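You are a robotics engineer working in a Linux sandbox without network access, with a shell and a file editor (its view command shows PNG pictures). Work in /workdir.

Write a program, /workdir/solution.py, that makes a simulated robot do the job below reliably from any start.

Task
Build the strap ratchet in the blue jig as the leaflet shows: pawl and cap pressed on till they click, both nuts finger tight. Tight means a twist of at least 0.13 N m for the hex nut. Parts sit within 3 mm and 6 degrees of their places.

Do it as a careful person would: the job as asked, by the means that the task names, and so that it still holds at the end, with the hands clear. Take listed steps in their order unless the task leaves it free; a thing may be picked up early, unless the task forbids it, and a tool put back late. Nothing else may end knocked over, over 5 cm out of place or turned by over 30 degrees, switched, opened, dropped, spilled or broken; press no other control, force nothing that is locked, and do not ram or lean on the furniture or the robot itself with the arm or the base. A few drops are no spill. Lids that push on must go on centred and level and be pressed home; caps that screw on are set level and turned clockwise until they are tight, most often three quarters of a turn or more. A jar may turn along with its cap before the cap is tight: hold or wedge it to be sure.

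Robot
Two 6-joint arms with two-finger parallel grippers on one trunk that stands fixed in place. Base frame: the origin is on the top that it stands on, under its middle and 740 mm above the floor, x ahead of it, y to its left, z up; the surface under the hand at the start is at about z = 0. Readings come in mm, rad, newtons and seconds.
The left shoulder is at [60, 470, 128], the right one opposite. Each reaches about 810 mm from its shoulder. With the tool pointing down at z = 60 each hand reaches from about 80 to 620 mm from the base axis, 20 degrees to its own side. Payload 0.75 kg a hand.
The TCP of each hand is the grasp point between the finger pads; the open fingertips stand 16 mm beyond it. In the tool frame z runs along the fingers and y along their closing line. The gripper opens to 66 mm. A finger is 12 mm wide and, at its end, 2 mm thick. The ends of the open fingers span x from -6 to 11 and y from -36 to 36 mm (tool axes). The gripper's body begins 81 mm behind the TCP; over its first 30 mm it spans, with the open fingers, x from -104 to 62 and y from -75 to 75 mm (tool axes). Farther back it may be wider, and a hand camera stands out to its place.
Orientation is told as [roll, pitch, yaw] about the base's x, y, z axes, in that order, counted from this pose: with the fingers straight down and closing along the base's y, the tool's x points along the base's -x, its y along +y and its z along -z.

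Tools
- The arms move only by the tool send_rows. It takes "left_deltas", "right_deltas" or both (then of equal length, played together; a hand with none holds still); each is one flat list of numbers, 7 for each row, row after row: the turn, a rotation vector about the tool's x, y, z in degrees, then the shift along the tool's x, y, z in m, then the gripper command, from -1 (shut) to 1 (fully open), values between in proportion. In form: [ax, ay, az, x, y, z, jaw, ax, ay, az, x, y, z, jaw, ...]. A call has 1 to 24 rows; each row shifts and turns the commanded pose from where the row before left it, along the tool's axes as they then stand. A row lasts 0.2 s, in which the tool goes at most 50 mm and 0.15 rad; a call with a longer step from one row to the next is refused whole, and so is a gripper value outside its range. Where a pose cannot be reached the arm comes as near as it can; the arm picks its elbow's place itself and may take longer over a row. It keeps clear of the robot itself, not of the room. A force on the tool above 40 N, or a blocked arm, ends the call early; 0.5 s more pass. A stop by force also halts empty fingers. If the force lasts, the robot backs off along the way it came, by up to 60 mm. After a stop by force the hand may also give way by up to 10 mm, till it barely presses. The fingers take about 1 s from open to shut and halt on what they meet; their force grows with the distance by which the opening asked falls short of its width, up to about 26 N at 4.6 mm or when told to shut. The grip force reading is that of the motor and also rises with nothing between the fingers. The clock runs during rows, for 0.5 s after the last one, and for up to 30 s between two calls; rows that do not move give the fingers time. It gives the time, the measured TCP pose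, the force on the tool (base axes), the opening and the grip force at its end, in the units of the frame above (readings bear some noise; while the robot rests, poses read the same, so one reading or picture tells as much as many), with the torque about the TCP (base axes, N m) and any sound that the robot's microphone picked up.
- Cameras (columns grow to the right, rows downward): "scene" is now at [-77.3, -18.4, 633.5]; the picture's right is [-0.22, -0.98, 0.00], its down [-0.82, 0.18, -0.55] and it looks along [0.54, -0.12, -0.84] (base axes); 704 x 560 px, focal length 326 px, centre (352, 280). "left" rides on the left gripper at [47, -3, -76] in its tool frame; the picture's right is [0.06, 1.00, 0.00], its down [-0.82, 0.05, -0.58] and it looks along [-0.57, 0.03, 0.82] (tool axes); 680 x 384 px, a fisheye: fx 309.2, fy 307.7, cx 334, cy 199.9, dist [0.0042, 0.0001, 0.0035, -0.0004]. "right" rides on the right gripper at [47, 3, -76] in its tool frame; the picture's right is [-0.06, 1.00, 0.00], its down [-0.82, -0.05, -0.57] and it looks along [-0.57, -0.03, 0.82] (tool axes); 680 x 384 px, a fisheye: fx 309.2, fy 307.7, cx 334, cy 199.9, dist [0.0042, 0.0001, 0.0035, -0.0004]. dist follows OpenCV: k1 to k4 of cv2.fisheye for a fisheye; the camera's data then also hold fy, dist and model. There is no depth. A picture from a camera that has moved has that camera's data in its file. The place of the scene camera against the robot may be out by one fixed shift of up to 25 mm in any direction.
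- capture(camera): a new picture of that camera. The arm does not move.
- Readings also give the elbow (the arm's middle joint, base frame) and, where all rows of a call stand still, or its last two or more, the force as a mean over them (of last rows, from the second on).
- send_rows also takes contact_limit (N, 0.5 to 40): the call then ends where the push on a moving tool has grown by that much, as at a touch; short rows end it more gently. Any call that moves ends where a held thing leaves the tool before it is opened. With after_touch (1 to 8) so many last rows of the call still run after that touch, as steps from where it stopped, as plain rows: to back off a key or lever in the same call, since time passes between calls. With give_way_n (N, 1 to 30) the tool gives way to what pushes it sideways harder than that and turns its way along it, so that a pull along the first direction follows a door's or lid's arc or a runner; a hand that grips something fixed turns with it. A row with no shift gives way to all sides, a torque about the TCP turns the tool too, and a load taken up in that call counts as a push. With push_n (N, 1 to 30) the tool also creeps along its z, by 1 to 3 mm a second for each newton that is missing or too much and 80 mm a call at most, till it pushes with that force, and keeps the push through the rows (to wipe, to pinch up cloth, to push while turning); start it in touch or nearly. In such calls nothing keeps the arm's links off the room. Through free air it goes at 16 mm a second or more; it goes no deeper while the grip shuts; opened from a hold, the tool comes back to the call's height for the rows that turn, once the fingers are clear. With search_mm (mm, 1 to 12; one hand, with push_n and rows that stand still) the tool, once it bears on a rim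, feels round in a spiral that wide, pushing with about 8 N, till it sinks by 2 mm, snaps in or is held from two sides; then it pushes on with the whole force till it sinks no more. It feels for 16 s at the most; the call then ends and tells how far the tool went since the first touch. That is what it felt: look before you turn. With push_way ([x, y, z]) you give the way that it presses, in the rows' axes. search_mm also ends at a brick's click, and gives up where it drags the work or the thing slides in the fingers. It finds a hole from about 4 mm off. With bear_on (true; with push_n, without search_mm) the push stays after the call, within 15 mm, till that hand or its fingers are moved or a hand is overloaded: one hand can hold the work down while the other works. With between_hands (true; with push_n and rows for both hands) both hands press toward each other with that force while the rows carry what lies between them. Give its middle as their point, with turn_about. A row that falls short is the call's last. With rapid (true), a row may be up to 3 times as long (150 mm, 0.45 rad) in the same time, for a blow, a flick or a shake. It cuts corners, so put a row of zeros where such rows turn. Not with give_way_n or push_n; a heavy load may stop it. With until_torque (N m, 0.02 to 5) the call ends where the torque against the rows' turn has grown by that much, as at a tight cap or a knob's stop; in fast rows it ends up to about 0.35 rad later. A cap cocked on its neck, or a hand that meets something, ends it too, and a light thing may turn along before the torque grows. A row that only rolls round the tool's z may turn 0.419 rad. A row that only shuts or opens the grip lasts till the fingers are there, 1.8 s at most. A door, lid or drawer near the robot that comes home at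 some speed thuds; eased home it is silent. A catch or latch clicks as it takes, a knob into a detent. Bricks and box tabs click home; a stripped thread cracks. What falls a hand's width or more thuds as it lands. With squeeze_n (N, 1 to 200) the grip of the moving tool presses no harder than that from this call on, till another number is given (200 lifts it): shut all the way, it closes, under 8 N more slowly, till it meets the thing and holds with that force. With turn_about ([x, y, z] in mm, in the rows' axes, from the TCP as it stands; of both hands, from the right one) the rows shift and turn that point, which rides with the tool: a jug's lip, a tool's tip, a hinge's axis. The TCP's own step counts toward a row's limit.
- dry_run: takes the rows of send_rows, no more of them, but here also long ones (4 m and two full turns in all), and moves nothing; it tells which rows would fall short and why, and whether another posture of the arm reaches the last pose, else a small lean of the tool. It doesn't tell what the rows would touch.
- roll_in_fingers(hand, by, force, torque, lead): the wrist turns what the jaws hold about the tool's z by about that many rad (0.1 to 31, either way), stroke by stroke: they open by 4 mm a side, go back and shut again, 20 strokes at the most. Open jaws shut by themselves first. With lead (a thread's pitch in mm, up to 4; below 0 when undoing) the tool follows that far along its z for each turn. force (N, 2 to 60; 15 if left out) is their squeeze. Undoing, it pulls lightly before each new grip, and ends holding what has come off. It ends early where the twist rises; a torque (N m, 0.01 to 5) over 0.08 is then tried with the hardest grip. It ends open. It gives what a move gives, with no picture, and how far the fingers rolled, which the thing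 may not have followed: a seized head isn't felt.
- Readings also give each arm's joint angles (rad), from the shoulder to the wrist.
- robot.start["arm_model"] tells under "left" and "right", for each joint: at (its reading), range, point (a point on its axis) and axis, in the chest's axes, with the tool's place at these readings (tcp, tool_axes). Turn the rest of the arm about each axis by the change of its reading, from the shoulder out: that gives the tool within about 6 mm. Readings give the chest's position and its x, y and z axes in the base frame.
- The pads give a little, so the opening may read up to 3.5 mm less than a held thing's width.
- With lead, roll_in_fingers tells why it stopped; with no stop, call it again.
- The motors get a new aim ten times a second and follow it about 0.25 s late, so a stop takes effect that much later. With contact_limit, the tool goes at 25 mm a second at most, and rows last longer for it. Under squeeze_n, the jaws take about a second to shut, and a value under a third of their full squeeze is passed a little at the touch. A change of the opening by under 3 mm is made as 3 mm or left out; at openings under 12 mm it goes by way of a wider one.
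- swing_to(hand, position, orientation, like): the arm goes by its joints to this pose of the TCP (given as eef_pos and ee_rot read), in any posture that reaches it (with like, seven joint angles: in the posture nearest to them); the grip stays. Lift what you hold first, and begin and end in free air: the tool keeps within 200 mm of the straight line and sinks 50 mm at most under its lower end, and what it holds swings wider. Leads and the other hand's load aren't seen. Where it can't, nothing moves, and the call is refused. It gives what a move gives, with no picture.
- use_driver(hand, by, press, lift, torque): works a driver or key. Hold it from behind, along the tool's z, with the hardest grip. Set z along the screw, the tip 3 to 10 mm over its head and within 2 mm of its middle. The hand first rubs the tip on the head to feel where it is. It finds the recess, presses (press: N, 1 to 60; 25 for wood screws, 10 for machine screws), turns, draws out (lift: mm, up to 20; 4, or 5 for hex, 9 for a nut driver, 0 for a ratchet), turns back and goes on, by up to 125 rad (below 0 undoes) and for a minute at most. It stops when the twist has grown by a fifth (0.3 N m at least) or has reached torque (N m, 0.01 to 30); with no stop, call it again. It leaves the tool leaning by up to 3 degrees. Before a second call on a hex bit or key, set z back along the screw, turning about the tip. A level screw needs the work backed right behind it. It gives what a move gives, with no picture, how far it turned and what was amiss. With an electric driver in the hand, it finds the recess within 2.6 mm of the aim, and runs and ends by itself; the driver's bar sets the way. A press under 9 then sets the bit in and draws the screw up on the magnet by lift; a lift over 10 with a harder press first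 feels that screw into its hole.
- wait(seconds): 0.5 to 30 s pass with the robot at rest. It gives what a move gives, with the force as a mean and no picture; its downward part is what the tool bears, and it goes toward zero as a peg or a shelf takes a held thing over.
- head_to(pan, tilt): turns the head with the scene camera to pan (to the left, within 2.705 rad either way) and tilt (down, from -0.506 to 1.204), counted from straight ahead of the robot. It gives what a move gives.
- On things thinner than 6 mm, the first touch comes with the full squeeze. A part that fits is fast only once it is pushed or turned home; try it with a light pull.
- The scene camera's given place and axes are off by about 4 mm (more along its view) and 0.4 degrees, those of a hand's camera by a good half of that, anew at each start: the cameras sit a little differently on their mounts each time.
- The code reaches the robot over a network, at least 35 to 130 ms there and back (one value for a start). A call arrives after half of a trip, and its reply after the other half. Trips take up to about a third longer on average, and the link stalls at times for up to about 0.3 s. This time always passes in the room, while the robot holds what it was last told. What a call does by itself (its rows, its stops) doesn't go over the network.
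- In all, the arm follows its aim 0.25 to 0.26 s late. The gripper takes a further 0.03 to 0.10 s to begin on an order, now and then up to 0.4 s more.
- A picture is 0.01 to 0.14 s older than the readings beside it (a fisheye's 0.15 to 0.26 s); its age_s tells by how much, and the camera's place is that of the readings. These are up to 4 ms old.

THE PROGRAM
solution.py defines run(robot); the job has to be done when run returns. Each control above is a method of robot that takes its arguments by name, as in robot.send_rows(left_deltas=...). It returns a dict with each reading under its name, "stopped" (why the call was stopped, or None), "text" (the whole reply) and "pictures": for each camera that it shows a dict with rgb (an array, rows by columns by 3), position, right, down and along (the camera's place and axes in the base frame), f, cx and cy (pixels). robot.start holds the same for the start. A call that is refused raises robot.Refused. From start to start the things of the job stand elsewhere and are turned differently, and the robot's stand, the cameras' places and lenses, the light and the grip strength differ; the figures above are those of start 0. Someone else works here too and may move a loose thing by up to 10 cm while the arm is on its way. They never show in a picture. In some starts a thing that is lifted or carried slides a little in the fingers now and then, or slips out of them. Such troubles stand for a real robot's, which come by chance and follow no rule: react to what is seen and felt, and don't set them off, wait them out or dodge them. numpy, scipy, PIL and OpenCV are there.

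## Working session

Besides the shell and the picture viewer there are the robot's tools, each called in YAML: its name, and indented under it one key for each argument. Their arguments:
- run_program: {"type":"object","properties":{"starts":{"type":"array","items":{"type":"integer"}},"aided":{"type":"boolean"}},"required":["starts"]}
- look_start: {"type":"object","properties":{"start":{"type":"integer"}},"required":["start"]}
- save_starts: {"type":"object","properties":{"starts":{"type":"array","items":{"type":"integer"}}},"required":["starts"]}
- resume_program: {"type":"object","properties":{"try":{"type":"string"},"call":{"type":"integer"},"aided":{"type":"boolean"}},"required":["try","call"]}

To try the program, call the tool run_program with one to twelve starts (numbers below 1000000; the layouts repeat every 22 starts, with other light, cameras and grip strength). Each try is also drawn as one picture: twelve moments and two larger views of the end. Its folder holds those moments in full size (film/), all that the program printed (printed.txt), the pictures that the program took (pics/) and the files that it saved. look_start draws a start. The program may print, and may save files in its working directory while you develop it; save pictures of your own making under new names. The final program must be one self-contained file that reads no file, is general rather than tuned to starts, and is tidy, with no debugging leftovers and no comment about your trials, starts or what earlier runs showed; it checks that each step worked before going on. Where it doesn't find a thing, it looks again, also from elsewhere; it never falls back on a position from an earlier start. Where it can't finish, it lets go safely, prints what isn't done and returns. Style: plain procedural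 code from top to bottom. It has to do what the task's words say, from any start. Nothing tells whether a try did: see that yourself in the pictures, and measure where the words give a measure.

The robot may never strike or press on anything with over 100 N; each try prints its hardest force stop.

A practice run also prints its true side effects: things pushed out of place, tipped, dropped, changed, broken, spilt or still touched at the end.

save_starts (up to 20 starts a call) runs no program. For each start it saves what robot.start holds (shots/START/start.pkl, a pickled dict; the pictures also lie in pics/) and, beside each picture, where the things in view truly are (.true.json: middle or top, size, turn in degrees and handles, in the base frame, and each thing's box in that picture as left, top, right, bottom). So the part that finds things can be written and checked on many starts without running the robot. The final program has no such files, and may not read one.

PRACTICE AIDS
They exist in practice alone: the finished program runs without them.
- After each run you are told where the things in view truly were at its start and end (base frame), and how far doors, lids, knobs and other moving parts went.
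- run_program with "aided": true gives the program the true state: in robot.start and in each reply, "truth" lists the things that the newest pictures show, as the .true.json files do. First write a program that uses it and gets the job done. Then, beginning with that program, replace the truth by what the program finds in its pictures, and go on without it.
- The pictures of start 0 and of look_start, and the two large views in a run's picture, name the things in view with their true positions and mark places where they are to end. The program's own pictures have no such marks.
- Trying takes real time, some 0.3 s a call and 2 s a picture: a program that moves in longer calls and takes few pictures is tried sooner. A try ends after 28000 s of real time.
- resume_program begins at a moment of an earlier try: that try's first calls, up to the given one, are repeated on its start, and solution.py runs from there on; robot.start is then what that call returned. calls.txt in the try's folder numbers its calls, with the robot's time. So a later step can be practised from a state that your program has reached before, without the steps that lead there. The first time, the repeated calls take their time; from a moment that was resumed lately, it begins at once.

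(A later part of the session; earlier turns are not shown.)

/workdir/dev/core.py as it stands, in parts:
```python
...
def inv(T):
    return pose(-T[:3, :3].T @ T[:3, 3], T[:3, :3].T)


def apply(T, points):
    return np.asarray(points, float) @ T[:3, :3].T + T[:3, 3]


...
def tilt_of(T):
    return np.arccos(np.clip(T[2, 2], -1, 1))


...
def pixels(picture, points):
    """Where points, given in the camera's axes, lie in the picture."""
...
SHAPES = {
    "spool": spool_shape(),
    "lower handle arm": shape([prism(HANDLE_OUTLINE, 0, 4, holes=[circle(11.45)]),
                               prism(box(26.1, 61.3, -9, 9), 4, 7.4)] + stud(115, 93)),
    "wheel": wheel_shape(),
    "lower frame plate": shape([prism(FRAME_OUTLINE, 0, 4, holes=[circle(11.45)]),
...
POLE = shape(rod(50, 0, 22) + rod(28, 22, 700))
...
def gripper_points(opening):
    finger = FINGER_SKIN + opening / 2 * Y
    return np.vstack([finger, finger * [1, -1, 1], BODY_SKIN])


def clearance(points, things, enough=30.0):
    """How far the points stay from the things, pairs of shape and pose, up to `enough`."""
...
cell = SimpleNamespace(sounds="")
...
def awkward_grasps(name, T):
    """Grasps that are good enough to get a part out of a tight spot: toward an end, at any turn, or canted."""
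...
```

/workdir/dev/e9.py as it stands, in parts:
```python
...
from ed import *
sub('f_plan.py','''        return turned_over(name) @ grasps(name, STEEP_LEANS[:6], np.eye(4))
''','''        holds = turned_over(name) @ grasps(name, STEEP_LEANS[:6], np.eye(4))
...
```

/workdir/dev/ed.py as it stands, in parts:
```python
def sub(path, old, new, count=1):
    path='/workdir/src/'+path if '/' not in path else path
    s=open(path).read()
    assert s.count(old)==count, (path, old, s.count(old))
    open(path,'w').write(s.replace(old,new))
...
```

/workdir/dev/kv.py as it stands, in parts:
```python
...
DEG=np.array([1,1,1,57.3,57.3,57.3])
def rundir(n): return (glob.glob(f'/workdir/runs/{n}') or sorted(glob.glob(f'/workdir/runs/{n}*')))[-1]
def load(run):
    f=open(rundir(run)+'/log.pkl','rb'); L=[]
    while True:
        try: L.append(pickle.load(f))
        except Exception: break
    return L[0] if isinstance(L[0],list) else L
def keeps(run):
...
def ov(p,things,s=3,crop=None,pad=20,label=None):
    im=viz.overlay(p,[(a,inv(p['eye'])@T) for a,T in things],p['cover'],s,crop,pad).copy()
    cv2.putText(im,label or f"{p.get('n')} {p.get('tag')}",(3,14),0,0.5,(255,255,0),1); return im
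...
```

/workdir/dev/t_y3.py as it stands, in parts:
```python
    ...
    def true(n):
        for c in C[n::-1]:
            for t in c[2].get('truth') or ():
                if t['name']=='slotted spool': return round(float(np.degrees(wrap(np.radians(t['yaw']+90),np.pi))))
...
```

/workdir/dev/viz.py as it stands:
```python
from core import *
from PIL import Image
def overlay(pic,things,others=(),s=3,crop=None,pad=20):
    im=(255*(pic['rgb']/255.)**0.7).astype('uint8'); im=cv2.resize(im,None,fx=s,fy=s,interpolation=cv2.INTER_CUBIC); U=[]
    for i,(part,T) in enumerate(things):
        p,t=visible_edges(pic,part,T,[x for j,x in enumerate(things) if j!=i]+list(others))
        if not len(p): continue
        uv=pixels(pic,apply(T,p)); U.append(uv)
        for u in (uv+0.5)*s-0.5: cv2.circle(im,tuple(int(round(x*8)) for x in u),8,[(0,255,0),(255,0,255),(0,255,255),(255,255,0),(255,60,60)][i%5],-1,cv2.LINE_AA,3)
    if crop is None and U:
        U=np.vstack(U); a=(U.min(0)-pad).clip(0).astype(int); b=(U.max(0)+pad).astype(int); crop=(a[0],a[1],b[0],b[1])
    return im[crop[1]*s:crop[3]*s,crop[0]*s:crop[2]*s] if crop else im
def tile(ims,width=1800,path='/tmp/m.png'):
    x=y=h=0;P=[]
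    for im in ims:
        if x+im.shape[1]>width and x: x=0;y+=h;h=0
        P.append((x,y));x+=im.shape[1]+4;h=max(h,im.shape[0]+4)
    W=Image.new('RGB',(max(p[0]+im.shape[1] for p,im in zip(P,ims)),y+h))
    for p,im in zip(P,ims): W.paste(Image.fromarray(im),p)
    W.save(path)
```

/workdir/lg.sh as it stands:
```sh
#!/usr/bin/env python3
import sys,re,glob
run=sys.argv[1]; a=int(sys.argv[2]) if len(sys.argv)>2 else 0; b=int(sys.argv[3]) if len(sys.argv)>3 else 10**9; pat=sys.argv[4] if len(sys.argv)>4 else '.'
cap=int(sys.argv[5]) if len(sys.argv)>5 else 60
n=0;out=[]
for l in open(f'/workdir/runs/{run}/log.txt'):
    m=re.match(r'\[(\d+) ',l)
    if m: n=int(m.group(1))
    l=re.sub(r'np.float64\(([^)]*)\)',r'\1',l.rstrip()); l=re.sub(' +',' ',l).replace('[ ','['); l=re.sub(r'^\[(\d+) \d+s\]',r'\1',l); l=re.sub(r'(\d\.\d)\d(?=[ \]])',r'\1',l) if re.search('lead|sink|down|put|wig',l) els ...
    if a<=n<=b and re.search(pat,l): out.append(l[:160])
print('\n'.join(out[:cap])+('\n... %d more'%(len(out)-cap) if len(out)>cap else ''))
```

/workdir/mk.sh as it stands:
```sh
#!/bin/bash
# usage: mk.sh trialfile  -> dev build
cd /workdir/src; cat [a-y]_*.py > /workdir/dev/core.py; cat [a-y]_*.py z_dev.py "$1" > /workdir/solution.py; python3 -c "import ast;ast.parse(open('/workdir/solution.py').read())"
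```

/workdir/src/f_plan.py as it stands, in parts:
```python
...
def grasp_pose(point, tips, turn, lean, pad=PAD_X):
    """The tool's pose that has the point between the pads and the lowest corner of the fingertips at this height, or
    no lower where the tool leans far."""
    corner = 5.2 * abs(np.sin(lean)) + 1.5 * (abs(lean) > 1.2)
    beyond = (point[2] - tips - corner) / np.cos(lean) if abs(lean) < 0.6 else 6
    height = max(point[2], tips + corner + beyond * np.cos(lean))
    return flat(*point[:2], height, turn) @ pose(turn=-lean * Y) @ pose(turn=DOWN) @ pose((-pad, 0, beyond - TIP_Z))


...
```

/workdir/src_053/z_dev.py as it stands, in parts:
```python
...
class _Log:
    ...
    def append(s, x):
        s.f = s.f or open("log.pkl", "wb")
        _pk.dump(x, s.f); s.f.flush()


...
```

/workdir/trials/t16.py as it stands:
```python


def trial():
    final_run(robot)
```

```bash
cd /workdir && ./lg.sh 059_start4 190 200 '.' 20 | cut -c1-160; cd dev && cat > t_p6.py <<'E'
from kv import *
core.say=lambda *a:None; core.keep=lambda *a,**k:None; core.DEG=DEG
run='059_start4'
cell.__dict__.update(pickle.load(open(rundir(run)+'/ck_drop10_2.pkl','rb'))['cell'].__dict__)
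ims=[]
for p in keeps(run):
    if p['tag']=='seen pawl' and p['n']>185:
        T=p['T']; 
        u=pixels(p,apply(inv(p['eye']),T[:3,3])).astype(int); c=(max(u[0]-130,0),max(u[1]-130,0),u[0]+130,u[1]+130)
        ims.append(ov(p,[(SHAPES['pawl'],T),(POLE,np.eye(4))],2,c))
        print(p['n'],T[:3].round(2).tolist())
        Gs=awkward_grasps('pawl',T)
        print([('%.0f'%(180-57.3*tilt_of(G)), '%.1f'%clearance(np.vstack([apply(T@G,gripper_points(30))+z*Z for z in (0,4,8,12)]),[(SHAPES['pawl'],T)])) for G in Gs if -(T@G)[2,2]>0.45])
        if len(ims)>3: break
viz.tile(ims,1100)
E
python3 t_p6.py
```

```text
190 ===== pawl stops 2 right from [87. -16. 6.] tilt 90 lean 106 turn -121 to [225. -116. 15.] [1.02 0.45 1.81 0.35 0.8 1.79]
190 route 5 gap 24 of 22
193 seen pawl found 1.00 tilt 95 [-1.34 -1.67 -0.25 -4.82 1.16 1.44]
194 down [2.5 1.1 7.4] lag 1.4
195 down [1.9 2.1 6.8] lag 5.8
196 down [1.8 2.1 6.6] lag 10.6
196 closed 29.7 short 6.7
196 TROUBLE the fingers missed the pawl
200 route 5 gap 19 of 17
193 [[-0.01, 0.1, -0.99, 94.2], [0.84, -0.54, -0.06, -26.4], [-0.54, -0.84, -0.08, 11.18]]
[('40', '0.1'), ('49', '0.1'), ('57', '-0.1'), ('74', '1.2'), ('90', '-0.0'), ('106', '-1.4'), ('40', '-0.0'), ('49', '-0.0'), ('57', '0.0'), ('74', '1.3'), ('90', '0.3'), ('106', '-1.6')]
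214 [[-0.01, 0.11, -0.99, 94.04], [0.84, -0.54, -0.07, -26.33], [-0.55, -0.83, -0.09, 10.85]]
[('40', '0.1'), ('49', '0.1'), ('57', '-0.2'), ('74', '1.2'), ('90', '0.1'), ('106', '-1.4'), ('40', '-0.0'), ('49', '-0.0'), ('57', '0.0'), ('74', '1.3'), ('90', '0.3'), ('106', '-1.6')]
241 [[-0.02, 0.12, -0.99, 93.83], [0.85, -0.52, -0.08, -27.24], [-0.53, -0.85, -0.09, 9.77]]
[('40', '0.1'), ('49', '0.1'), ('57', '-0.2'), ('74', '1.1'), ('90', '-0.2'), ('106', '-1.4'), ('40', '-0.0'), ('49', '-0.0'), ('57', '0.0'), ('74', '1.3'), ('90', '0.3'), ('106', '-1.6')]
266 [[-0.01, 0.11, -0.99, 93.45], [0.84, -0.54, -0.07, -28.01], [-0.54, -0.84, -0.09, 10.87]]
[('40', '0.1'), ('49', '0.1'), ('57', '-0.2'), ('74', '1.1'), ('90', '-0.0'), ('106', '-1.4'), ('40', '-0.0'), ('49', '-0.0'), ('57', '0.0'), ('74', '1.3'), ('90', '0.3'), ('106', '-1.6')]
```

View /tmp/m.png

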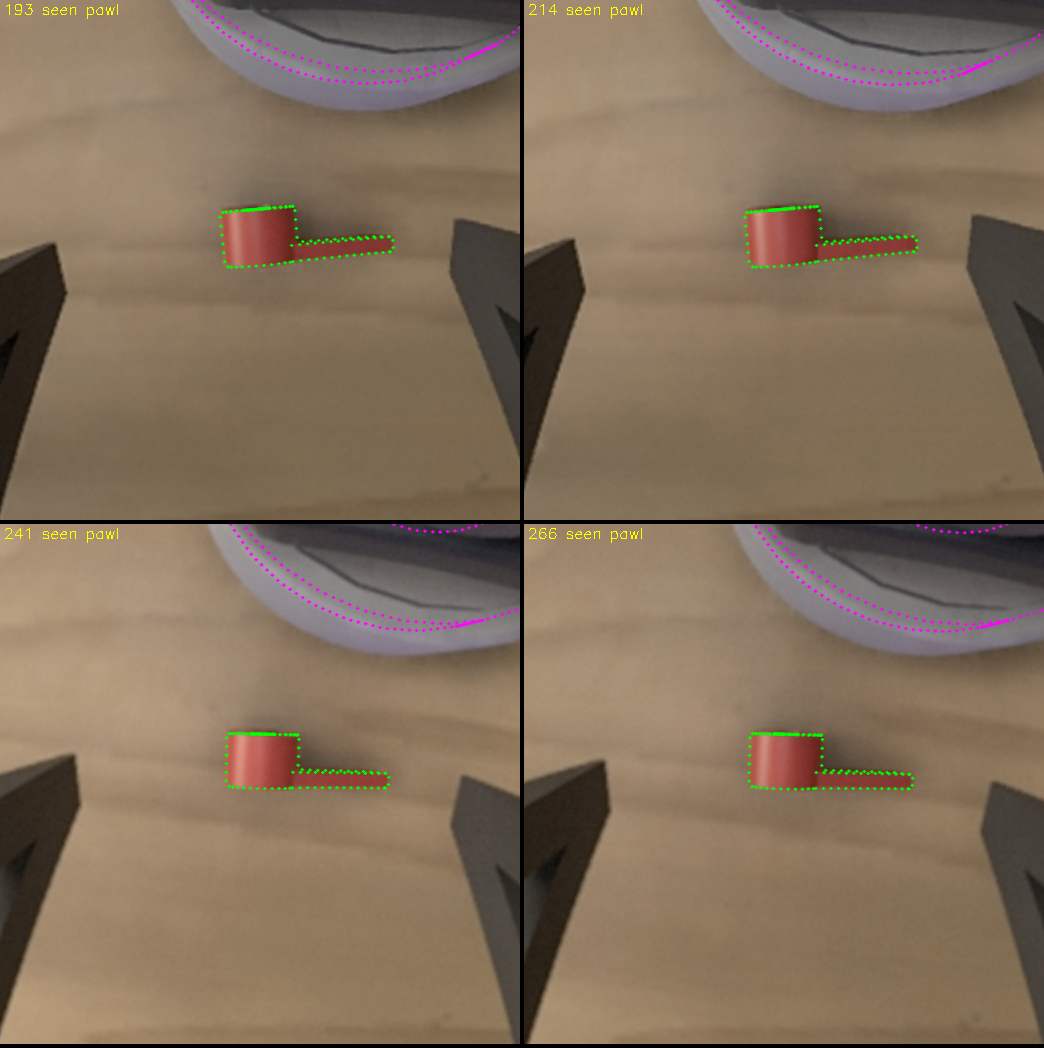

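```bash
cd /workdir && python3 - <<'E'
import sys; sys.path.insert(0,'/workdir/dev')
from ed import *
sub('f_plan.py','''    corner = 5.2 * abs(np.sin(lean)) + 1.5 * (abs(lean) > 1.2)
''','''    corner = 5.2 * abs(np.sin(lean)) + 1.5 * (abs(lean) > 1.2) + 2.2 * (abs(lean) > 1.7)
''')
E
./mk.sh /workdir/trials/t16.py; cd dev; python3 t_p6.py | head -2; cat plan1.py | head -30; time python3 plan1.py 0 1 2 3 4 5 6 7 8 9 10 11 12 13 14 15 16 17 18 19 20 21 2>&1 | cut -c1-220 | tail -50; cd ..
```

```text
193 [[-0.01, 0.1, -0.99, 94.2], [0.84, -0.54, -0.06, -26.4], [-0.54, -0.84, -0.08, 11.18]]
[('40', '0.1'), ('49', '0.1'), ('57', '-0.1'), ('74', '1.2'), ('90', '-0.0'), ('106', '-0.2'), ('40', '-0.0'), ('49', '-0.0'), ('57', '0.0'), ('74', '1.3'), ('90', '0.3'), ('106', '0.4')]
from kv import *
import time as tm, core, pickle
core.say=print; core.passable=lambda a,T: joints(a,T)[2]<2.35 and not (size(T[:2,3])<200 and leeway(a,descent(a,T,200)).min()<8); core.aim_anew=lambda a:None
def tpose(t,name,flip=1):
    T=flat(*t["centre"], np.radians(t["yaw"]) + np.pi * ("frame" in name) + np.pi / 6 * (name == "nut"))
    if t['tilt']>5:
        T=flat(*t["centre"], np.radians(t["yaw"]))@pose(turn=flip*np.radians(t['tilt'])*X)
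        if name=='pawl': T=T@pose(turn=0.15*Z)
        if name=='nut': T=flat(*t['centre'],np.radians(150))@pose(turn=0.72*Y)@pose(turn=0.2*Z)
    T=T @ pose(-SHAPES[name]['middle'])
    return moved(T,-lowest(name,T)*Z) if T[2,3]<5 or t['tilt']>5 else T
def layout(s):
    st=pickle.load(open(f'/workdir/shots/{s}/start.pkl','rb')); set_up(st)
    lf=truth(s,'leaflet')
    if lf: cell.furniture.append((LEAFLET,flat(*lf[0]['centre'][:2],0,np.radians(lf[0]['yaw']))))
    cell.tried=[]; cell.jig=jig_in_scene(st['pictures']['scene'])
    cell.stands=[(S,flat(*truth(s,n)[0]['centre'][:2],0,np.radians(truth(s,n)[0]['yaw']))) for S,n in((BOARD,'board'),(REST,'rest'))]
    cell.loose=[SimpleNamespace(name=n,shape=SHAPES[n],pose=tpose(t,n)) for n in LOOKS for t in truth(s,n)]
if __name__=='__main__':
  for s in map(int,sys.argv[1:]):
    layout(s)
    if cell.jig is None: print(s,'nojig'); continue
    out=[];t0=tm.time()
    for name,mate,place,turns,entry in STEPS:
        places=[cell.jig@place@pose(turn=a*Z) for a in turns]; r=''
        for k in range(5):
            try: p,stops,(arm,G,P)=choose(name,places,entry+22)
            except Exception as e: r+='FAIL '+str(e)[:20]; break
            r+=arm.hand[0]+'%d'%round(180-57.3*tilt_of(G))
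            if not stops: forget(p); break
0 sp:r0 loh:l0>r0 wh:r0 lof:l20 gr:r90>r57>r0 sl:r10 upf:l10 wh:r0 uph:r30 ca:r0 pa:r0 nu:r0 nu:r0 23s
1 sp:l0 loh:l20 wh:r20 lof:l0 gr:r10 sl:l30 upf:l0 wh:r30 uph:l20 ca:r30 pa:l10 nu:r0 nu:l0 1s
2 sp:r30 loh:l30 wh:r20 lof:l0 gr:r20 sl:l0 upf:l0 wh:r30 uph:l0 ca:r30 pa:r20>l0 nu:r0 nu:r0>l0 5s
3 sp:l0 loh:l20 wh:r0>l0 lof:l0 gr:r20 sl:l30 upf:l0 wh:r30 uph:l12>l10 ca:l10 pa:l0 nu:r0 nu:l0 8s
4 sp:r20 loh:l0>r0 wh:r10 lof:l20 gr:r0 sl:r30 upf:l10 wh:r20 uph:l0>r10 ca:r20 pa:r20 nu:r0 nu:r0>l0 6s
5 sp:l0 loh:l20 wh:r0>l0 lof:l0 gr:r20 sl:l0 upf:l0 wh:r30 uph:l0 ca:l30 pa:l20 nu:l0 nu:r30>l0 9s
6 sp:l20 loh:l0>r0 wh:r10 lof:l20 gr:r10 sl:l0 upf:l10 wh:r20 uph:l0>r10 ca:r20 pa:r30>l0 nu:r0 nu:r10>l0 7s
7 sp:r30 loh:l20 wh:l30 lof:l0 gr:r20 sl:r0>l0 upf:l0 wh:r30 uph:l20 ca:l0 pa:l10 nu:r0 nu:r10>l0 9s
8 sp:r0 loh:l0>r0 wh:r0 lof:l30 gr:r49>r0 sl:r20 upf:l30 wh:r0 uph:l0>r0 ca:r0 pa:r10 nu:r0 nu:r30>r0 13s
9 sp:r10 loh:l0>r0 wh:r10 lof:l10 gr:r20 sl:r30 upf:l0 wh:r10 uph:l20 ca:r20 pa:l10 nu:r0 nu:l0 4s
10 sp:r0 loh:l0>r0 wh:r0 lof:l20 gr:r90>r57>r0 sl:r30 upf:l10 wh:r0 uph:l0>r0 ca:r20 pa:r20 nu:r0 nu:r0>l0 28s
11 sp:r30 loh:l0>r0 wh:r10 lof:l20 gr:r20 sl:r30 upf:l10 wh:r20 uph:l0>r10 ca:r20 pa:r20 nu:r0 nu:r0>l0 7s
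12 sp:l10 loh:l30 wh:r20 lof:l0 gr:r0 sl:l30 upf:l0 wh:r20 uph:l10 ca:l20 pa:r20 nu:r0 nu:r10>l0 3s
13 sp:l0 loh:l30 wh:r20 lof:l0 gr:r0 sl:FAIL min() iterable argum upf:l0 wh:r20 uph:l10 ca:r30 pa:l10 nu:r0 nu:l20>l0 3s
14 sp:l0 loh:l20 wh:l30 lof:l0 gr:r20 sl:l0 upf:l0 wh:r30 uph:l0 ca:r30 pa:l10 nu:r0 nu:l0 4s
15 sp:r10 loh:l0>l0>r0 wh:r0 lof:l10 gr:r0 sl:r30 upf:l10 wh:r0 uph:l0>r0 ca:r0 pa:r49>r20 nu:r0 nu:r0>l0 14s
16 sp:r10 loh:l0>r0 wh:r0 lof:l20 gr:r0 sl:r30 upf:l10 wh:r0 uph:l0>r10 ca:r0 pa:r20 nu:r0 nu:l0 6s
17 sp:r20 loh:l0>r0 wh:r10 lof:l20 gr:r30 sl:l0 upf:l10 wh:r20 uph:l0>r10 ca:r20 pa:r0>l0 nu:r0 nu:l30>l0 8s
18 sp:r0 loh:l0>r0 wh:r0 lof:l30 gr:r0 sl:r20 upf:l20 wh:r0 uph:l0>r0 ca:r0 pa:r10 nu:r0 nu:r10>l0 10s
19 sp:r30 loh:l20 wh:l20 lof:l0 gr:r20 sl:l0 upf:l0 wh:r30 uph:l20 ca:l0 pa:l20 nu:r0 nu:r10>l0 9s
20 sp:r20 loh:l0>r0 wh:r20 lof:l10 gr:r20 sl:l10 upf:l0 wh:r20 uph:l10 ca:l20 pa:r20>l0 nu:r0 nu:r20>l0 7s
21 sp:l20 loh:l20 wh:r0>l0 lof:l0 gr:r30 sl:l10 upf:l0 wh:r30 uph:l10 ca:r30 pa:r0>l0 nu:r0 nu:r30>l0 7s
real	3m15.984s
user	3m14.302s
sys	0m1.427s
```

```bash
cd /workdir && ./mk.sh /workdir/trials/t16.py && rm -rf src_060 && cp -r src src_060 && python3 -c "
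import json;print([t['name'] for t in json.load(open('shots/13/pics/000_scene.true.json'))['things']])"; df -h /workdir | tail -1
```

```text
['slotted spool', 'lower handle arm', 'toothed wheel', 'lower frame plate', 'handle grip', 'upper frame plate', 'toothed wheel', 'upper handle arm', 'locking pawl', 'spool cap', 'hex nut', 'hex nut', 'ratchet parts board', 'plate rest', 'leaflet']
/dev/vda        252G   40G   42G  49% /
```

run_program:
  starts: [63,64,65,66,67,68,69,70,71,72,73,74]

```text
start 63: the program ran to its end; ended at 1367 s after 716 calls; force stops 0; side effects: none; picture: runs/060_start63/film.png
truly, at the start (base frame, mm): slotted spool middle [258.0, -252.0, 58.0], turned 35.0 degrees; lower handle arm middle [460.0, 362.0, 67.0], turned -109.0 degrees; toothed wheel middle [360.0, -104.0, 23.0], turned -91.0 degrees; lower frame plate middle [387.0, 381.0, 59.0], turned -109.0 degrees; spacer sleeve middle [251.0, 29.0, 27.0], turned -60.0 degrees; handle grip middle [296.0, -192.0, 44.0], turned 130.0 degrees; upper frame plate middle [316.0, 405.0, 28.0], turned -109.0 degrees; toothed wheel middle [358.0, -204.0, 23.0], turned -91.0 degrees; upper handle arm middle [247.0, 434.0, 23.0], turned -109.0 degrees; locking pawl middle [498.0, 81.0, 7.0], turned -16.0 degrees; spool cap middle [196.0, 44.0, 7.0], turned 49.0 degrees; hex nut middle [421.0, -310.0, 6.0], turned 171.0 degrees; hex nut middle [66.0, -75.0, 6.0], turned -174.0 degrees; plate rest middle [355.0, 395.0, 11.0], turned -109.0 degrees; ratchet parts board middle [359.0, -164.0, 14.0], turned -91.0 degrees; leaflet middle [657.0, 95.0, 133.0], turned -87.0 degrees
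truly, at the end (base frame, mm): slotted spool middle [349.0, 100.0, 65.0], turned 92.0 degrees; lower handle arm middle [350.0, 45.0, 72.0], turned -89.0 degrees; toothed wheel middle [349.0, 100.0, 32.0], turned -89.0 degrees; lower frame plate middle [349.0, 147.0, 72.0], turned -91.0 degrees; spacer sleeve middle [351.0, 200.0, 65.0], turned 9.0 degrees; handle grip middle [351.0, -14.0, 65.0], turned 152.0 degrees; upper frame plate middle [349.0, 147.0, 99.0], turned -91.0 degrees; toothed wheel middle [349.0, 100.0, 98.0], turned -90.0 degrees; upper handle arm middle [350.0, 45.0, 102.0], turned -89.0 degrees; locking pawl middle [351.0, 144.0, 103.0], turned -92.0 degrees; spool cap middle [350.0, 100.0, 112.0], turned 86.0 degrees; hex nut middle [351.0, -15.0, 110.0], turned -165.0 degrees; hex nut middle [350.0, 200.0, 102.0], turned -29.0 degrees; plate rest middle [355.0, 395.0, 11.0], turned -109.0 degrees
ction 0.06 [0.   0.4  0.47] w 18.4
[710 1354s] checkpoint built13
The ratchet is built.
[716 1367s] end wall 1830 cpu 159 rss 209

start 64: the program ran to its end; ended at 1226 s after 694 calls; force stops 0; side effects: none; picture: runs/060_start64/film.png
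truly, at the start (base frame, mm): slotted spool middle [70.0, -105.0, 49.0], turned -63.0 degrees; lower handle arm middle [457.0, 337.0, 67.0], turned -82.0 degrees; toothed wheel middle [365.0, -237.0, 23.0], turned -91.0 degrees; lower frame plate middle [384.0, 320.0, 59.0], turned -82.0 degrees; spacer sleeve middle [453.0, 93.0, 27.0], turned 158.0 degrees; handle grip middle [525.0, -153.0, 35.0], turned 67.0 degrees; upper frame plate middle [309.0, 310.0, 28.0], turned -82.0 degrees; toothed wheel middle [363.0, -337.0, 23.0], turned -91.0 degrees; upper handle arm middle [234.0, 305.0, 23.0], turned -82.0 degrees; locking pawl middle [469.0, -26.0, 7.0], turned 85.0 degrees; spool cap middle [231.0, -19.0, 7.0], turned -55.0 degrees; hex nut middle [417.0, -224.0, 15.0], turned 146.0 degrees; hex nut middle [589.0, -261.0, 6.0], turned 100.0 degrees; plate rest middle [348.0, 318.0, 11.0], turned -82.0 degrees; ratchet parts board middle [364.0, -297.0, 14.0], turned -91.0 degrees; leaflet middle [660.0, 84.0, 133.0], turned -91.0 degrees
truly, at the end (base frame, mm): slotted spool middle [350.0, 0.0, 65.0], turned -86.0 degrees; lower handle arm middle [350.0, -56.0, 72.0], turned -90.0 degrees; lower frame plate middle [349.0, 46.0, 72.0], turned -90.0 degrees; spacer sleeve middle [350.0, 99.0, 65.0], turned 99.0 degrees; handle grip middle [349.0, -115.0, 65.0], turned 75.0 degrees; upper frame plate middle [349.0, 46.0, 99.0], turned -90.0 degrees; toothed wheel middle [349.0, -1.0, 98.0], turned -89.0 degrees; upper handle arm middle [349.0, -55.0, 102.0], turned -90.0 degrees; locking pawl middle [351.0, 44.0, 103.0], turned -91.0 degrees; spool cap middle [350.0, 0.0, 112.0], turned -33.0 degrees; hex nut middle [350.0, -116.0, 110.0], turned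 -177.0 degrees; hex nut middle [350.0, 99.0, 102.0], turned 153.0 degrees; plate rest middle [348.0, 318.0, 11.0], turned -82.0 degrees; ratchet parts board middle [364.0, -297.0, 14.0], turned -91.0 degrees
ction 0.06 [0.   0.31 0.31] w 18.2
[688 1212s] checkpoint built13
The ratchet is built.
[694 1226s] end wall 1706 cpu 111 rss 209

start 65: the program ran to its end; ended at 1277 s after 763 calls; force stops 0; side effects: none; picture: runs/060_start65/film.png
truly, at the start (base frame, mm): slotted spool middle [268.0, -78.0, 49.0], turned 161.0 degrees; lower handle arm middle [443.0, 325.0, 67.0], turned -97.0 degrees; toothed wheel middle [350.0, -140.0, 23.0], turned -90.0 degrees; lower frame plate middle [368.0, 329.0, 59.0], turned -97.0 degrees; spacer sleeve middle [446.0, 56.0, 27.0], turned 88.0 degrees; handle grip middle [630.0, -300.0, 35.0], turned 53.0 degrees; upper frame plate middle [294.0, 338.0, 28.0], turned -97.0 degrees; toothed wheel middle [350.0, -240.0, 23.0], turned -90.0 degrees; upper handle arm middle [220.0, 353.0, 23.0], turned -97.0 degrees; locking pawl middle [187.0, -244.0, 7.0], turned -168.0 degrees; spool cap middle [176.0, -361.0, 7.0], turned -48.0 degrees; hex nut middle [503.0, -1.0, 6.0], turned -146.0 degrees; hex nut middle [249.0, 25.0, 6.0], turned 57.0 degrees; plate rest middle [334.0, 336.0, 11.0], turned -97.0 degrees; ratchet parts board middle [350.0, -200.0, 14.0], turned -90.0 degrees; leaflet middle [650.0, 189.0, 133.0], turned -87.0 degrees
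truly, at the end (base frame, mm): slotted spool middle [350.0, 100.0, 65.0], turned 91.0 degrees; lower handle arm middle [350.0, 46.0, 72.0], turned -90.0 degrees; toothed wheel middle [349.0, 101.0, 98.0], turned -91.0 degrees; lower frame plate middle [350.0, 147.0, 72.0], turned -91.0 degrees; spacer sleeve middle [352.0, 200.0, 65.0], turned 110.0 degrees; handle grip middle [351.0, -14.0, 65.0], turned 92.0 degrees; upper frame plate middle [350.0, 148.0, 99.0], turned -92.0 degrees; upper handle arm middle [350.0, 45.0, 102.0], turned -90.0 degrees; locking pawl middle [352.0, 145.0, 103.0], turned -90.0 degrees; spool cap middle [350.0, 100.0, 112.0], turned 131.0 degrees; hex nut middle [351.0, 200.0, 102.0], turned -149.0 degrees; hex nut middle [350.0, -14.0, 110.0], turned 17.0 degrees; plate rest middle [334.0, 336.0, 11.0], turned -97.0 degrees
ction 0.06 [0.   0.3  0.34] w 18.2
[757 1264s] checkpoint built13
The ratchet is built.
[763 1277s] end wall 1782 cpu 121 rss 209

start 66: the program ran to its end; ended at 1302 s after 732 calls; force stops 0; side effects: none; picture: runs/060_start66/film.png
truly, at the start (base frame, mm): slotted spool middle [380.0, -170.0, 49.0], turned -60.0 degrees; lower handle arm middle [314.0, 179.0, 67.0], turned -99.0 degrees; toothed wheel middle [273.0, -335.0, 23.0], turned -77.0 degrees; lower frame plate middle [239.0, 185.0, 59.0], turned -99.0 degrees; spacer sleeve middle [12.0, -147.0, 27.0], turned -35.0 degrees; handle grip middle [441.0, -263.0, 14.0], turned 101.0 degrees; upper frame plate middle [165.0, 196.0, 28.0], turned -99.0 degrees; toothed wheel middle [296.0, -432.0, 23.0], turned -77.0 degrees; upper handle arm middle [92.0, 213.0, 23.0], turned -99.0 degrees; locking pawl middle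 [130.0, -181.0, 7.0], turned 145.0 degrees; spool cap middle [291.0, -500.0, 16.0], turned 32.0 degrees; hex nut middle [343.0, -43.0, 6.0], turned 50.0 degrees; hex nut middle [340.0, -87.0, 6.0], turned -139.0 degrees; leaflet middle [519.0, -18.0, 133.0], turned -88.0 degrees; plate rest middle [205.0, 193.0, 11.0], turned -99.0 degrees; ratchet parts board middle [287.0, -393.0, 14.0], turned -77.0 degrees
truly, at the end (base frame, mm): slotted spool middle [250.0, -100.0, 65.0], turned -90.0 degrees; lower handle arm middle [250.0, -155.0, 72.0], turned -90.0 degrees; lower frame plate middle [250.0, -53.0, 72.0], turned -91.0 degrees; spacer sleeve middle [251.0, 1.0, 65.0], turned -50.0 degrees; handle grip middle [251.0, -214.0, 65.0], turned 30.0 degrees; upper frame plate middle [250.0, -53.0, 99.0], turned -91.0 degrees; toothed wheel middle [249.0, -100.0, 98.0], turned 88.0 degrees; upper handle arm middle [250.0, -155.0, 102.0], turned -90.0 degrees; locking pawl middle [252.0, -56.0, 103.0], turned -91.0 degrees; spool cap middle [250.0, -100.0, 112.0], turned 78.0 degrees; hex nut middle [251.0, 0.0, 102.0], turned 92.0 degrees; hex nut middle [250.0, -215.0, 110.0], turned -103.0 degrees; ratchet parts board middle [287.0, -393.0, 14.0], turned -77.0 degrees
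ction 0.02 [0.   0.34 0.37] w 18.2
[725 1288s] checkpoint built13
The ratchet is built.
[732 1302s] end wall 1745 cpu 140 rss 290

start 67: the program ran to its end; ended at 471 s after 187 calls; force stops 0; side effects: none; picture: runs/060_start67/film.png
truly, at the start (base frame, mm): slotted spool middle [71.0, -81.0, 49.0], turned -75.0 degrees; lower handle arm middle [430.0, 396.0, 67.0], turned -84.0 degrees; toothed wheel middle [306.0, -171.0, 23.0], turned -86.0 degrees; lower frame plate middle [356.0, 383.0, 59.0], turned -84.0 degrees; spacer sleeve middle [454.0, -74.0, 27.0], turned -115.0 degrees; handle grip middle [403.0, -188.0, 44.0], turned 158.0 degrees; upper frame plate middle [281.0, 375.0, 28.0], turned -84.0 degrees; toothed wheel middle [314.0, -271.0, 23.0], turned -86.0 degrees; upper handle arm middle [206.0, 372.0, 23.0], turned -84.0 degrees; locking pawl middle [189.0, -58.0, 7.0], turned 169.0 degrees; spool cap middle [477.0, -151.0, 7.0], turned -82.0 degrees; hex nut middle [196.0, 20.0, 6.0], turned -33.0 degrees; hex nut middle [174.0, 109.0, 6.0], turned -67.0 degrees; plate rest middle [321.0, 382.0, 11.0], turned -84.0 degrees; ratchet parts board middle [311.0, -231.0, 14.0], turned -86.0 degrees
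truly, at the end (base frame, mm): slotted spool middle [71.0, -81.0, 49.0], turned -75.0 degrees; lower handle arm middle [430.0, 396.0, 67.0], turned -84.0 degrees; toothed wheel middle [306.0, -171.0, 23.0], turned -86.0 degrees; lower frame plate middle [356.0, 383.0, 59.0], turned -84.0 degrees; spacer sleeve middle [454.0, -74.0, 27.0], turned -115.0 degrees; handle grip middle [403.0, -188.0, 44.0], turned 158.0 degrees; upper frame plate middle [281.0, 375.0, 28.0], turned -84.0 degrees; toothed wheel middle [314.0, -271.0, 23.0], turned -86.0 degrees; upper handle arm middle [206.0, 372.0, 23.0], turned -84.0 degrees; locking pawl middle [189.0, -58.0, 7.0], turned 169.0 degrees; spool cap middle [477.0, -151.0, 7.0], turned -82.0 degrees; hex nut middle [196.0, 20.0, 6.0], turned -33.0 degrees; hex nut middle [174.0, 109.0, 6.0], turned -67.0 degrees; plate rest middle [321.0, 382.0, 11.0], turned -84.0 degrees; ratchet parts board middle [311.0, -231.0, 14.0], turned -86.0 degrees
ame plate, grip, sleeve, upper frame plate, wheel, upper handle arm, cap, pawl, nut, nut.
[187 471s] end wall 630 cpu 133 rss 211

start 68: the program ran to its end; ended at 1160 s after 666 calls; force stops 0; side effects: none; picture: runs/060_start68/film.png
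truly, at the start (base frame, mm): slotted spool middle [531.0, -182.0, 49.0], turned -80.0 degrees; lower handle arm middle [467.0, 323.0, 67.0], turned -98.0 degrees; toothed wheel middle [334.0, -175.0, 23.0], turned -89.0 degrees; lower frame plate middle [392.0, 327.0, 59.0], turned -98.0 degrees; spacer sleeve middle [271.0, 34.0, 27.0], turned -17.0 degrees; handle grip middle [498.0, -108.0, 35.0], turned -63.0 degrees; upper frame plate middle [318.0, 337.0, 28.0], turned -98.0 degrees; toothed wheel middle [335.0, -275.0, 23.0], turned -89.0 degrees; upper handle arm middle [244.0, 353.0, 23.0], turned -98.0 degrees; locking pawl middle [447.0, -86.0, 7.0], turned -97.0 degrees; spool cap middle [383.0, -419.0, 7.0], turned -157.0 degrees; hex nut middle [195.0, -24.0, 6.0], turned -135.0 degrees; hex nut middle [513.0, -270.0, 6.0], turned -78.0 degrees; plate rest middle [358.0, 335.0, 11.0], turned -98.0 degrees; ratchet parts board middle [335.0, -235.0, 14.0], turned -89.0 degrees; leaflet middle [645.0, 117.0, 133.0], turned -93.0 degrees
truly, at the end (base frame, mm): slotted spool middle [349.0, 49.0, 65.0], turned -90.0 degrees; lower handle arm middle [349.0, -6.0, 72.0], turned -90.0 degrees; toothed wheel middle [349.0, 49.0, 32.0], turned -90.0 degrees; lower frame plate middle [350.0, 96.0, 72.0], turned -91.0 degrees; spacer sleeve middle [351.0, 149.0, 65.0], turned -85.0 degrees; handle grip middle [350.0, -65.0, 65.0], turned -36.0 degrees; upper frame plate middle [350.0, 96.0, 99.0], turned -92.0 degrees; toothed wheel middle [349.0, 49.0, 98.0], turned -91.0 degrees; upper handle arm middle [350.0, -5.0, 103.0], turned -89.0 degrees; locking pawl middle [352.0, 93.0, 103.0], turned -91.0 degrees; spool cap middle [349.0, 49.0, 112.0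], turned -113.0 degrees; hex nut middle [350.0, -66.0, 111.0], turned -106.0 degrees; hex nut middle [351.0, 149.0, 102.0], turned -29.0 degrees; plate rest middle [358.0, 335.0, 11.0], turned -98.0 degrees; ratchet parts board middle [335.0, -235.0, 14.0], turned -89.0 degrees
ction 0.06 [0.   0.34 0.37] w 18.2
[660 1146s] checkpoint built13
The ratchet is built.
[666 1160s] end wall 1551 cpu 108 rss 209

start 69: the program ran to its end; ended at 1169 s after 744 calls; force stops 0; side effects: none; picture: runs/060_start69/film.png
truly, at the start (base frame, mm): slotted spool middle [130.0, 1.0, 49.0], turned -146.0 degrees; lower handle arm middle [425.0, 333.0, 67.0], turned -104.0 degrees; toothed wheel middle [370.0, -101.0, 23.0], turned -79.0 degrees; lower frame plate middle [351.0, 345.0, 59.0], turned -104.0 degrees; spacer sleeve middle [411.0, 1.0, 27.0], turned -45.0 degrees; handle grip middle [136.0, -180.0, 35.0], turned -111.0 degrees; upper frame plate middle [278.0, 363.0, 28.0], turned -104.0 degrees; toothed wheel middle [389.0, -199.0, 23.0], turned -79.0 degrees; upper handle arm middle [206.0, 387.0, 23.0], turned -104.0 degrees; locking pawl middle [230.0, 101.0, 7.0], turned 165.0 degrees; spool cap middle [195.0, -39.0, 7.0], turned -63.0 degrees; hex nut middle [486.0, 100.0, 6.0], turned 62.0 degrees; hex nut middle [295.0, -395.0, 6.0], turned 9.0 degrees; ratchet parts board middle [381.0, -160.0, 14.0], turned -79.0 degrees; plate rest middle [317.0, 357.0, 11.0], turned -104.0 degrees; leaflet middle [663.0, 12.0, 133.0], turned -90.0 degrees
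truly, at the end (base frame, mm): slotted spool middle [349.0, 99.0, 65.0], turned -89.0 degrees; lower handle arm middle [350.0, 44.0, 72.0], turned -89.0 degrees; toothed wheel middle [349.0, 100.0, 98.0], turned -93.0 degrees; lower frame plate middle [350.0, 146.0, 72.0], turned -91.0 degrees; spacer sleeve middle [351.0, 199.0, 65.0], turned -176.0 degrees; handle grip middle [351.0, -16.0, 65.0], turned -129.0 degrees; upper frame plate middle [350.0, 146.0, 100.0], turned -92.0 degrees; toothed wheel middle [349.0, 99.0, 32.0], turned -89.0 degrees; upper handle arm middle [350.0, 44.0, 102.0], turned -89.0 degrees; locking pawl middle [352.0, 144.0, 103.0], turned -92.0 degrees; spool cap middle [349.0, 99.0, 112.0], turned -33.0 degrees; hex nut middle [351.0, 199.0, 103.0], turned 91.0 degrees; hex nut middle [351.0, -16.0, 110.0], turned 16.0 degrees; plate rest middle [317.0, 357.0, 11.0], turned -104.0 degrees
tion -0.02 [0.   0.44 0.51] w 18.2
[738 1155s] checkpoint built13
The ratchet is built.
[744 1168s] end wall 1621 cpu 113 rss 209

start 70: the program ran to its end; ended at 1337 s after 732 calls; force stops 0; side effects: none; picture: runs/060_start70/film.png
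truly, at the start (base frame, mm): slotted spool middle [197.0, -390.0, 49.0], turned -5.0 degrees; lower handle arm middle [422.0, 349.0, 67.0], turned -70.0 degrees; toothed wheel middle [363.0, -265.0, 23.0], turned -87.0 degrees; lower frame plate middle [353.0, 319.0, 59.0], turned -70.0 degrees; spacer sleeve middle [274.0, -396.0, 36.0], turned 8.0 degrees; handle grip middle [167.0, -294.0, 35.0], turned 88.0 degrees; upper frame plate middle [282.0, 294.0, 28.0], turned -70.0 degrees; toothed wheel middle [368.0, -364.0, 23.0], turned -87.0 degrees; upper handle arm middle [210.0, 273.0, 23.0], turned -70.0 degrees; locking pawl middle [201.0, -129.0, 7.0], turned 24.0 degrees; spool cap middle [492.0, -112.0, 7.0], turned 101.0 degrees; hex nut middle [338.0, -499.0, 6.0], turned -34.0 degrees; hex nut middle [225.0, -11.0, 6.0], turned -80.0 degrees; plate rest middle [319.0, 310.0, 11.0], turned -70.0 degrees; ratchet parts board middle [366.0, -324.0, 14.0], turned -87.0 degrees; leaflet middle [642.0, 75.0, 133.0], turned -86.0 degrees
truly, at the end (base frame, mm): slotted spool middle [350.0, 0.0, 65.0], turned -89.0 degrees; lower handle arm middle [349.0, -55.0, 72.0], turned -90.0 degrees; lower frame plate middle [350.0, 47.0, 72.0], turned -90.0 degrees; spacer sleeve middle [351.0, 100.0, 65.0], turned 152.0 degrees; handle grip middle [349.0, -115.0, 65.0], turned 126.0 degrees; upper frame plate middle [350.0, 46.0, 99.0], turned -90.0 degrees; toothed wheel middle [349.0, 0.0, 98.0], turned -90.0 degrees; upper handle arm middle [349.0, -55.0, 102.0], turned -90.0 degrees; locking pawl middle [351.0, 44.0, 103.0], turned -91.0 degrees; spool cap middle [350.0, 0.0, 112.0], turned 100.0 degrees; hex nut middle [351.0, 100.0, 102.0], turned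 37.0 degrees; hex nut middle [349.0, -115.0, 110.0], turned -119.0 degrees; ratchet parts board middle [366.0, -324.0, 14.0], turned -87.0 degrees; plate rest middle [319.0, 310.0, 11.0], turned -70.0 degrees
-0.01 [0.   0.25 0.27 0.34] w 18.0
[726 1323s] checkpoint built13
The ratchet is built.
[732 1337s] end wall 1786 cpu 138 rss 211

start 71: the program ran to its end; ended at 1145 s after 669 calls; force stops 0; side effects: none; picture: runs/060_start71/film.png
truly, at the start (base frame, mm): slotted spool middle [167.0, 63.0, 49.0], turned -83.0 degrees; lower handle arm middle [436.0, 432.0, 67.0], turned -67.0 degrees; toothed wheel middle [356.0, -157.0, 23.0], turned -88.0 degrees; lower frame plate middle [369.0, 398.0, 59.0], turned -67.0 degrees; spacer sleeve middle [258.0, 95.0, 27.0], turned -77.0 degrees; handle grip middle [484.0, -65.0, 35.0], turned -43.0 degrees; upper frame plate middle [300.0, 368.0, 28.0], turned -67.0 degrees; toothed wheel middle [360.0, -257.0, 23.0], turned -88.0 degrees; upper handle arm middle [229.0, 343.0, 23.0], turned -67.0 degrees; locking pawl middle [100.0, -131.0, 7.0], turned -166.0 degrees; spool cap middle [454.0, 1.0, 7.0], turned 107.0 degrees; hex nut middle [243.0, 46.0, 6.0], turned 62.0 degrees; hex nut middle [609.0, -213.0, 6.0], turned -1.0 degrees; ratchet parts board middle [358.0, -217.0, 14.0], turned -88.0 degrees; leaflet middle [652.0, 38.0, 133.0], turned -92.0 degrees; plate rest middle [336.0, 387.0, 11.0], turned -67.0 degrees
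truly, at the end (base frame, mm): slotted spool middle [349.0, 100.0, 65.0], turned -90.0 degrees; lower handle arm middle [350.0, 45.0, 72.0], turned -89.0 degrees; toothed wheel middle [349.0, 100.0, 32.0], turned -89.0 degrees; lower frame plate middle [350.0, 147.0, 72.0], turned -91.0 degrees; spacer sleeve middle [352.0, 200.0, 65.0], turned -25.0 degrees; handle grip middle [351.0, -15.0, 65.0], turned -43.0 degrees; upper frame plate middle [350.0, 147.0, 99.0], turned -92.0 degrees; toothed wheel middle [349.0, 100.0, 98.0], turned -92.0 degrees; upper handle arm middle [350.0, 45.0, 102.0], turned -89.0 degrees; locking pawl middle [352.0, 144.0, 103.0], turned -95.0 degrees; spool cap middle [349.0, 100.0, 112.0], turned 163.0 degrees; hex nut middle [351.0, -15.0, 110.0], turned 15.0 degrees; hex nut middle [351.0, 200.0, 103.0], turned -154.0 degrees; plate rest middle [336.0, 386.0, 11.0], turned -67.0 degrees; ratchet parts board middle [359.0, -217.0, 14.0], turned -88.0 degrees
 0.04 [0.   0.23 0.38 0.38] w 18.2
[663 1132s] checkpoint built13
The ratchet is built.
[669 1145s] end wall 1622 cpu 115 rss 209

start 72: the program ran to its end; ended at 1276 s after 721 calls; force stops 0; side effects: none; picture: runs/060_start72/film.png
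truly, at the start (base frame, mm): slotted spool middle [456.0, 52.0, 49.0], turned -102.0 degrees; lower handle arm middle [425.0, 354.0, 67.0], turned -64.0 degrees; toothed wheel middle [338.0, -257.0, 23.0], turned -88.0 degrees; lower frame plate middle [360.0, 317.0, 59.0], turned -64.0 degrees; spacer sleeve middle [267.0, 11.0, 27.0], turned -15.0 degrees; handle grip middle [446.0, -81.0, 35.0], turned -153.0 degrees; upper frame plate middle [292.0, 285.0, 28.0], turned -64.0 degrees; toothed wheel middle [341.0, -357.0, 23.0], turned -88.0 degrees; upper handle arm middle [222.0, 257.0, 23.0], turned -64.0 degrees; locking pawl middle [71.0, -59.0, 7.0], turned 79.0 degrees; spool cap middle [587.0, -297.0, 7.0], turned 40.0 degrees; hex nut middle [485.0, -139.0, 6.0], turned -56.0 degrees; hex nut middle [518.0, -378.0, 6.0], turned -154.0 degrees; plate rest middle [327.0, 305.0, 11.0], turned -64.0 degrees; leaflet middle [633.0, -22.0, 133.0], turned -91.0 degrees; ratchet parts board middle [340.0, -317.0, 14.0], turned -88.0 degrees
truly, at the end (base frame, mm): slotted spool middle [349.0, 0.0, 65.0], turned -88.0 degrees; lower handle arm middle [349.0, -55.0, 72.0], turned -91.0 degrees; toothed wheel middle [350.0, 0.0, 32.0], turned -90.0 degrees; lower frame plate middle [350.0, 46.0, 72.0], turned -91.0 degrees; spacer sleeve middle [350.0, 99.0, 65.0], turned -68.0 degrees; handle grip middle [349.0, -115.0, 65.0], turned -147.0 degrees; upper frame plate middle [350.0, 46.0, 99.0], turned -91.0 degrees; toothed wheel middle [349.0, 0.0, 98.0], turned -91.0 degrees; upper handle arm middle [350.0, -55.0, 102.0], turned -90.0 degrees; locking pawl middle [352.0, 44.0, 103.0], turned -89.0 degrees; spool cap middle [349.0, 0.0, 112.0], turned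 64.0 degrees; hex nut middle [350.0, 99.0, 102.0], turned -28.0 degrees; hex nut middle [349.0, -115.0, 110.0], turned -119.0 degrees; ratchet parts board middle [340.0, -317.0, 14.0], turned -88.0 degrees; plate rest middle [327.0, 305.0, 11.0], turned -64.0 degrees
tion -0.03 [0.   0.5  0.51] w 18.3
[715 1262s] checkpoint built13
The ratchet is built.
[721 1276s] end wall 1752 cpu 130 rss 218

start 73: the program ran to its end; ended at 1148 s after 682 calls; force stops 0; side effects: none; picture: runs/060_start73/film.png
truly, at the start (base frame, mm): slotted spool middle [379.0, -348.0, 49.0], turned -51.0 degrees; lower handle arm middle [436.0, 339.0, 67.0], turned -96.0 degrees; toothed wheel middle [350.0, -140.0, 23.0], turned -90.0 degrees; lower frame plate middle [361.0, 342.0, 59.0], turned -96.0 degrees; spacer sleeve middle [292.0, -216.0, 36.0], turned 14.0 degrees; handle grip middle [541.0, -184.0, 35.0], turned -110.0 degrees; upper frame plate middle [286.0, 350.0, 28.0], turned -96.0 degrees; toothed wheel middle [350.0, -240.0, 23.0], turned -90.0 degrees; upper handle arm middle [212.0, 364.0, 23.0], turned -96.0 degrees; locking pawl middle [266.0, 115.0, 7.0], turned -139.0 degrees; spool cap middle [246.0, 18.0, 7.0], turned 1.0 degrees; hex nut middle [271.0, -32.0, 6.0], turned 115.0 degrees; hex nut middle [146.0, -206.0, 6.0], turned 70.0 degrees; plate rest middle [326.0, 349.0, 11.0], turned -96.0 degrees; ratchet parts board middle [350.0, -200.0, 14.0], turned -90.0 degrees; leaflet middle [617.0, 171.0, 133.0], turned -86.0 degrees
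truly, at the end (base frame, mm): slotted spool middle [350.0, 100.0, 65.0], turned 89.0 degrees; lower handle arm middle [350.0, 46.0, 72.0], turned -89.0 degrees; toothed wheel middle [349.0, 100.0, 32.0], turned -89.0 degrees; lower frame plate middle [350.0, 147.0, 72.0], turned -91.0 degrees; spacer sleeve middle [352.0, 200.0, 65.0], turned 113.0 degrees; handle grip middle [350.0, -14.0, 65.0], turned -74.0 degrees; upper frame plate middle [350.0, 147.0, 99.0], turned -91.0 degrees; toothed wheel middle [349.0, 100.0, 98.0], turned -91.0 degrees; upper handle arm middle [350.0, 46.0, 102.0], turned -89.0 degrees; locking pawl middle [351.0, 145.0, 103.0], turned -94.0 degrees; spool cap middle [350.0, 100.0, 112.0], turned 50.0 degrees; hex nut middle [351.0, 200.0, 102.0], turned -150.0 degrees; hex nut middle [350.0, -14.0, 110.0], turned 68.0 degrees; plate rest middle [326.0, 349.0, 11.0], turned -96.0 degrees
tion -0.02 [0.   0.43 0.42] w 18.2
[676 1135s] checkpoint built13
The ratchet is built.
[682 1148s] end wall 1652 cpu 110 rss 243

start 74: the program ran to its end; ended at 1288 s after 716 calls; force stops 0; side effects: none; picture: runs/060_start74/film.png
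truly, at the start (base frame, mm): slotted spool middle [249.0, -157.0, 49.0], turned -173.0 degrees; lower handle arm middle [400.0, 207.0, 67.0], turned -94.0 degrees; toothed wheel middle [374.0, -372.0, 23.0], turned -79.0 degrees; lower frame plate middle [325.0, 207.0, 59.0], turned -94.0 degrees; spacer sleeve middle [220.0, -86.0, 27.0], turned -81.0 degrees; handle grip middle [445.0, -569.0, 14.0], turned 14.0 degrees; upper frame plate middle [250.0, 213.0, 28.0], turned -94.0 degrees; toothed wheel middle [393.0, -470.0, 23.0], turned -79.0 degrees; upper handle arm middle [176.0, 224.0, 23.0], turned -94.0 degrees; locking pawl middle [42.0, -273.0, 7.0], turned -12.0 degrees; spool cap middle [458.0, -145.0, 7.0], turned 40.0 degrees; hex nut middle [472.0, -73.0, 6.0], turned -64.0 degrees; hex nut middle [247.0, -341.0, 11.0], turned -133.0 degrees; plate rest middle [290.0, 213.0, 11.0], turned -94.0 degrees; ratchet parts board middle [385.0, -431.0, 14.0], turned -79.0 degrees; leaflet middle [632.0, -63.0, 133.0], turned -87.0 degrees
truly, at the end (base frame, mm): slotted spool middle [350.0, -100.0, 65.0], turned -91.0 degrees; lower handle arm middle [350.0, -155.0, 72.0], turned -90.0 degrees; toothed wheel middle [350.0, -100.0, 32.0], turned -90.0 degrees; lower frame plate middle [350.0, -52.0, 72.0], turned -91.0 degrees; spacer sleeve middle [352.0, 1.0, 65.0], turned -98.0 degrees; handle grip middle [350.0, -215.0, 65.0], turned -147.0 degrees; upper frame plate middle [350.0, -52.0, 99.0], turned -91.0 degrees; toothed wheel middle [350.0, -99.0, 98.0], turned -90.0 degrees; upper handle arm middle [351.0, -154.0, 102.0], turned -90.0 degrees; locking pawl middle [352.0, -55.0, 103.0], turned -92.0 degrees; spool cap middle [350.0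, -100.0, 112.0], turned 82.0 degrees; hex nut middle [350.0, -215.0, 110.0], turned -59.0 degrees; hex nut middle [351.0, 1.0, 102.0], turned -164.0 degrees; ratchet parts board middle [385.0, -431.0, 14.0], turned -79.0 degrees; plate rest middle [290.0, 213.0, 11.0], turned -94.0 degrees
tion -0.01 [0.   0.37 0.44] w 18.3
[709 1273s] checkpoint built13
The ratchet is built.
[716 1288s] end wall 1775 cpu 166 rss 260
```

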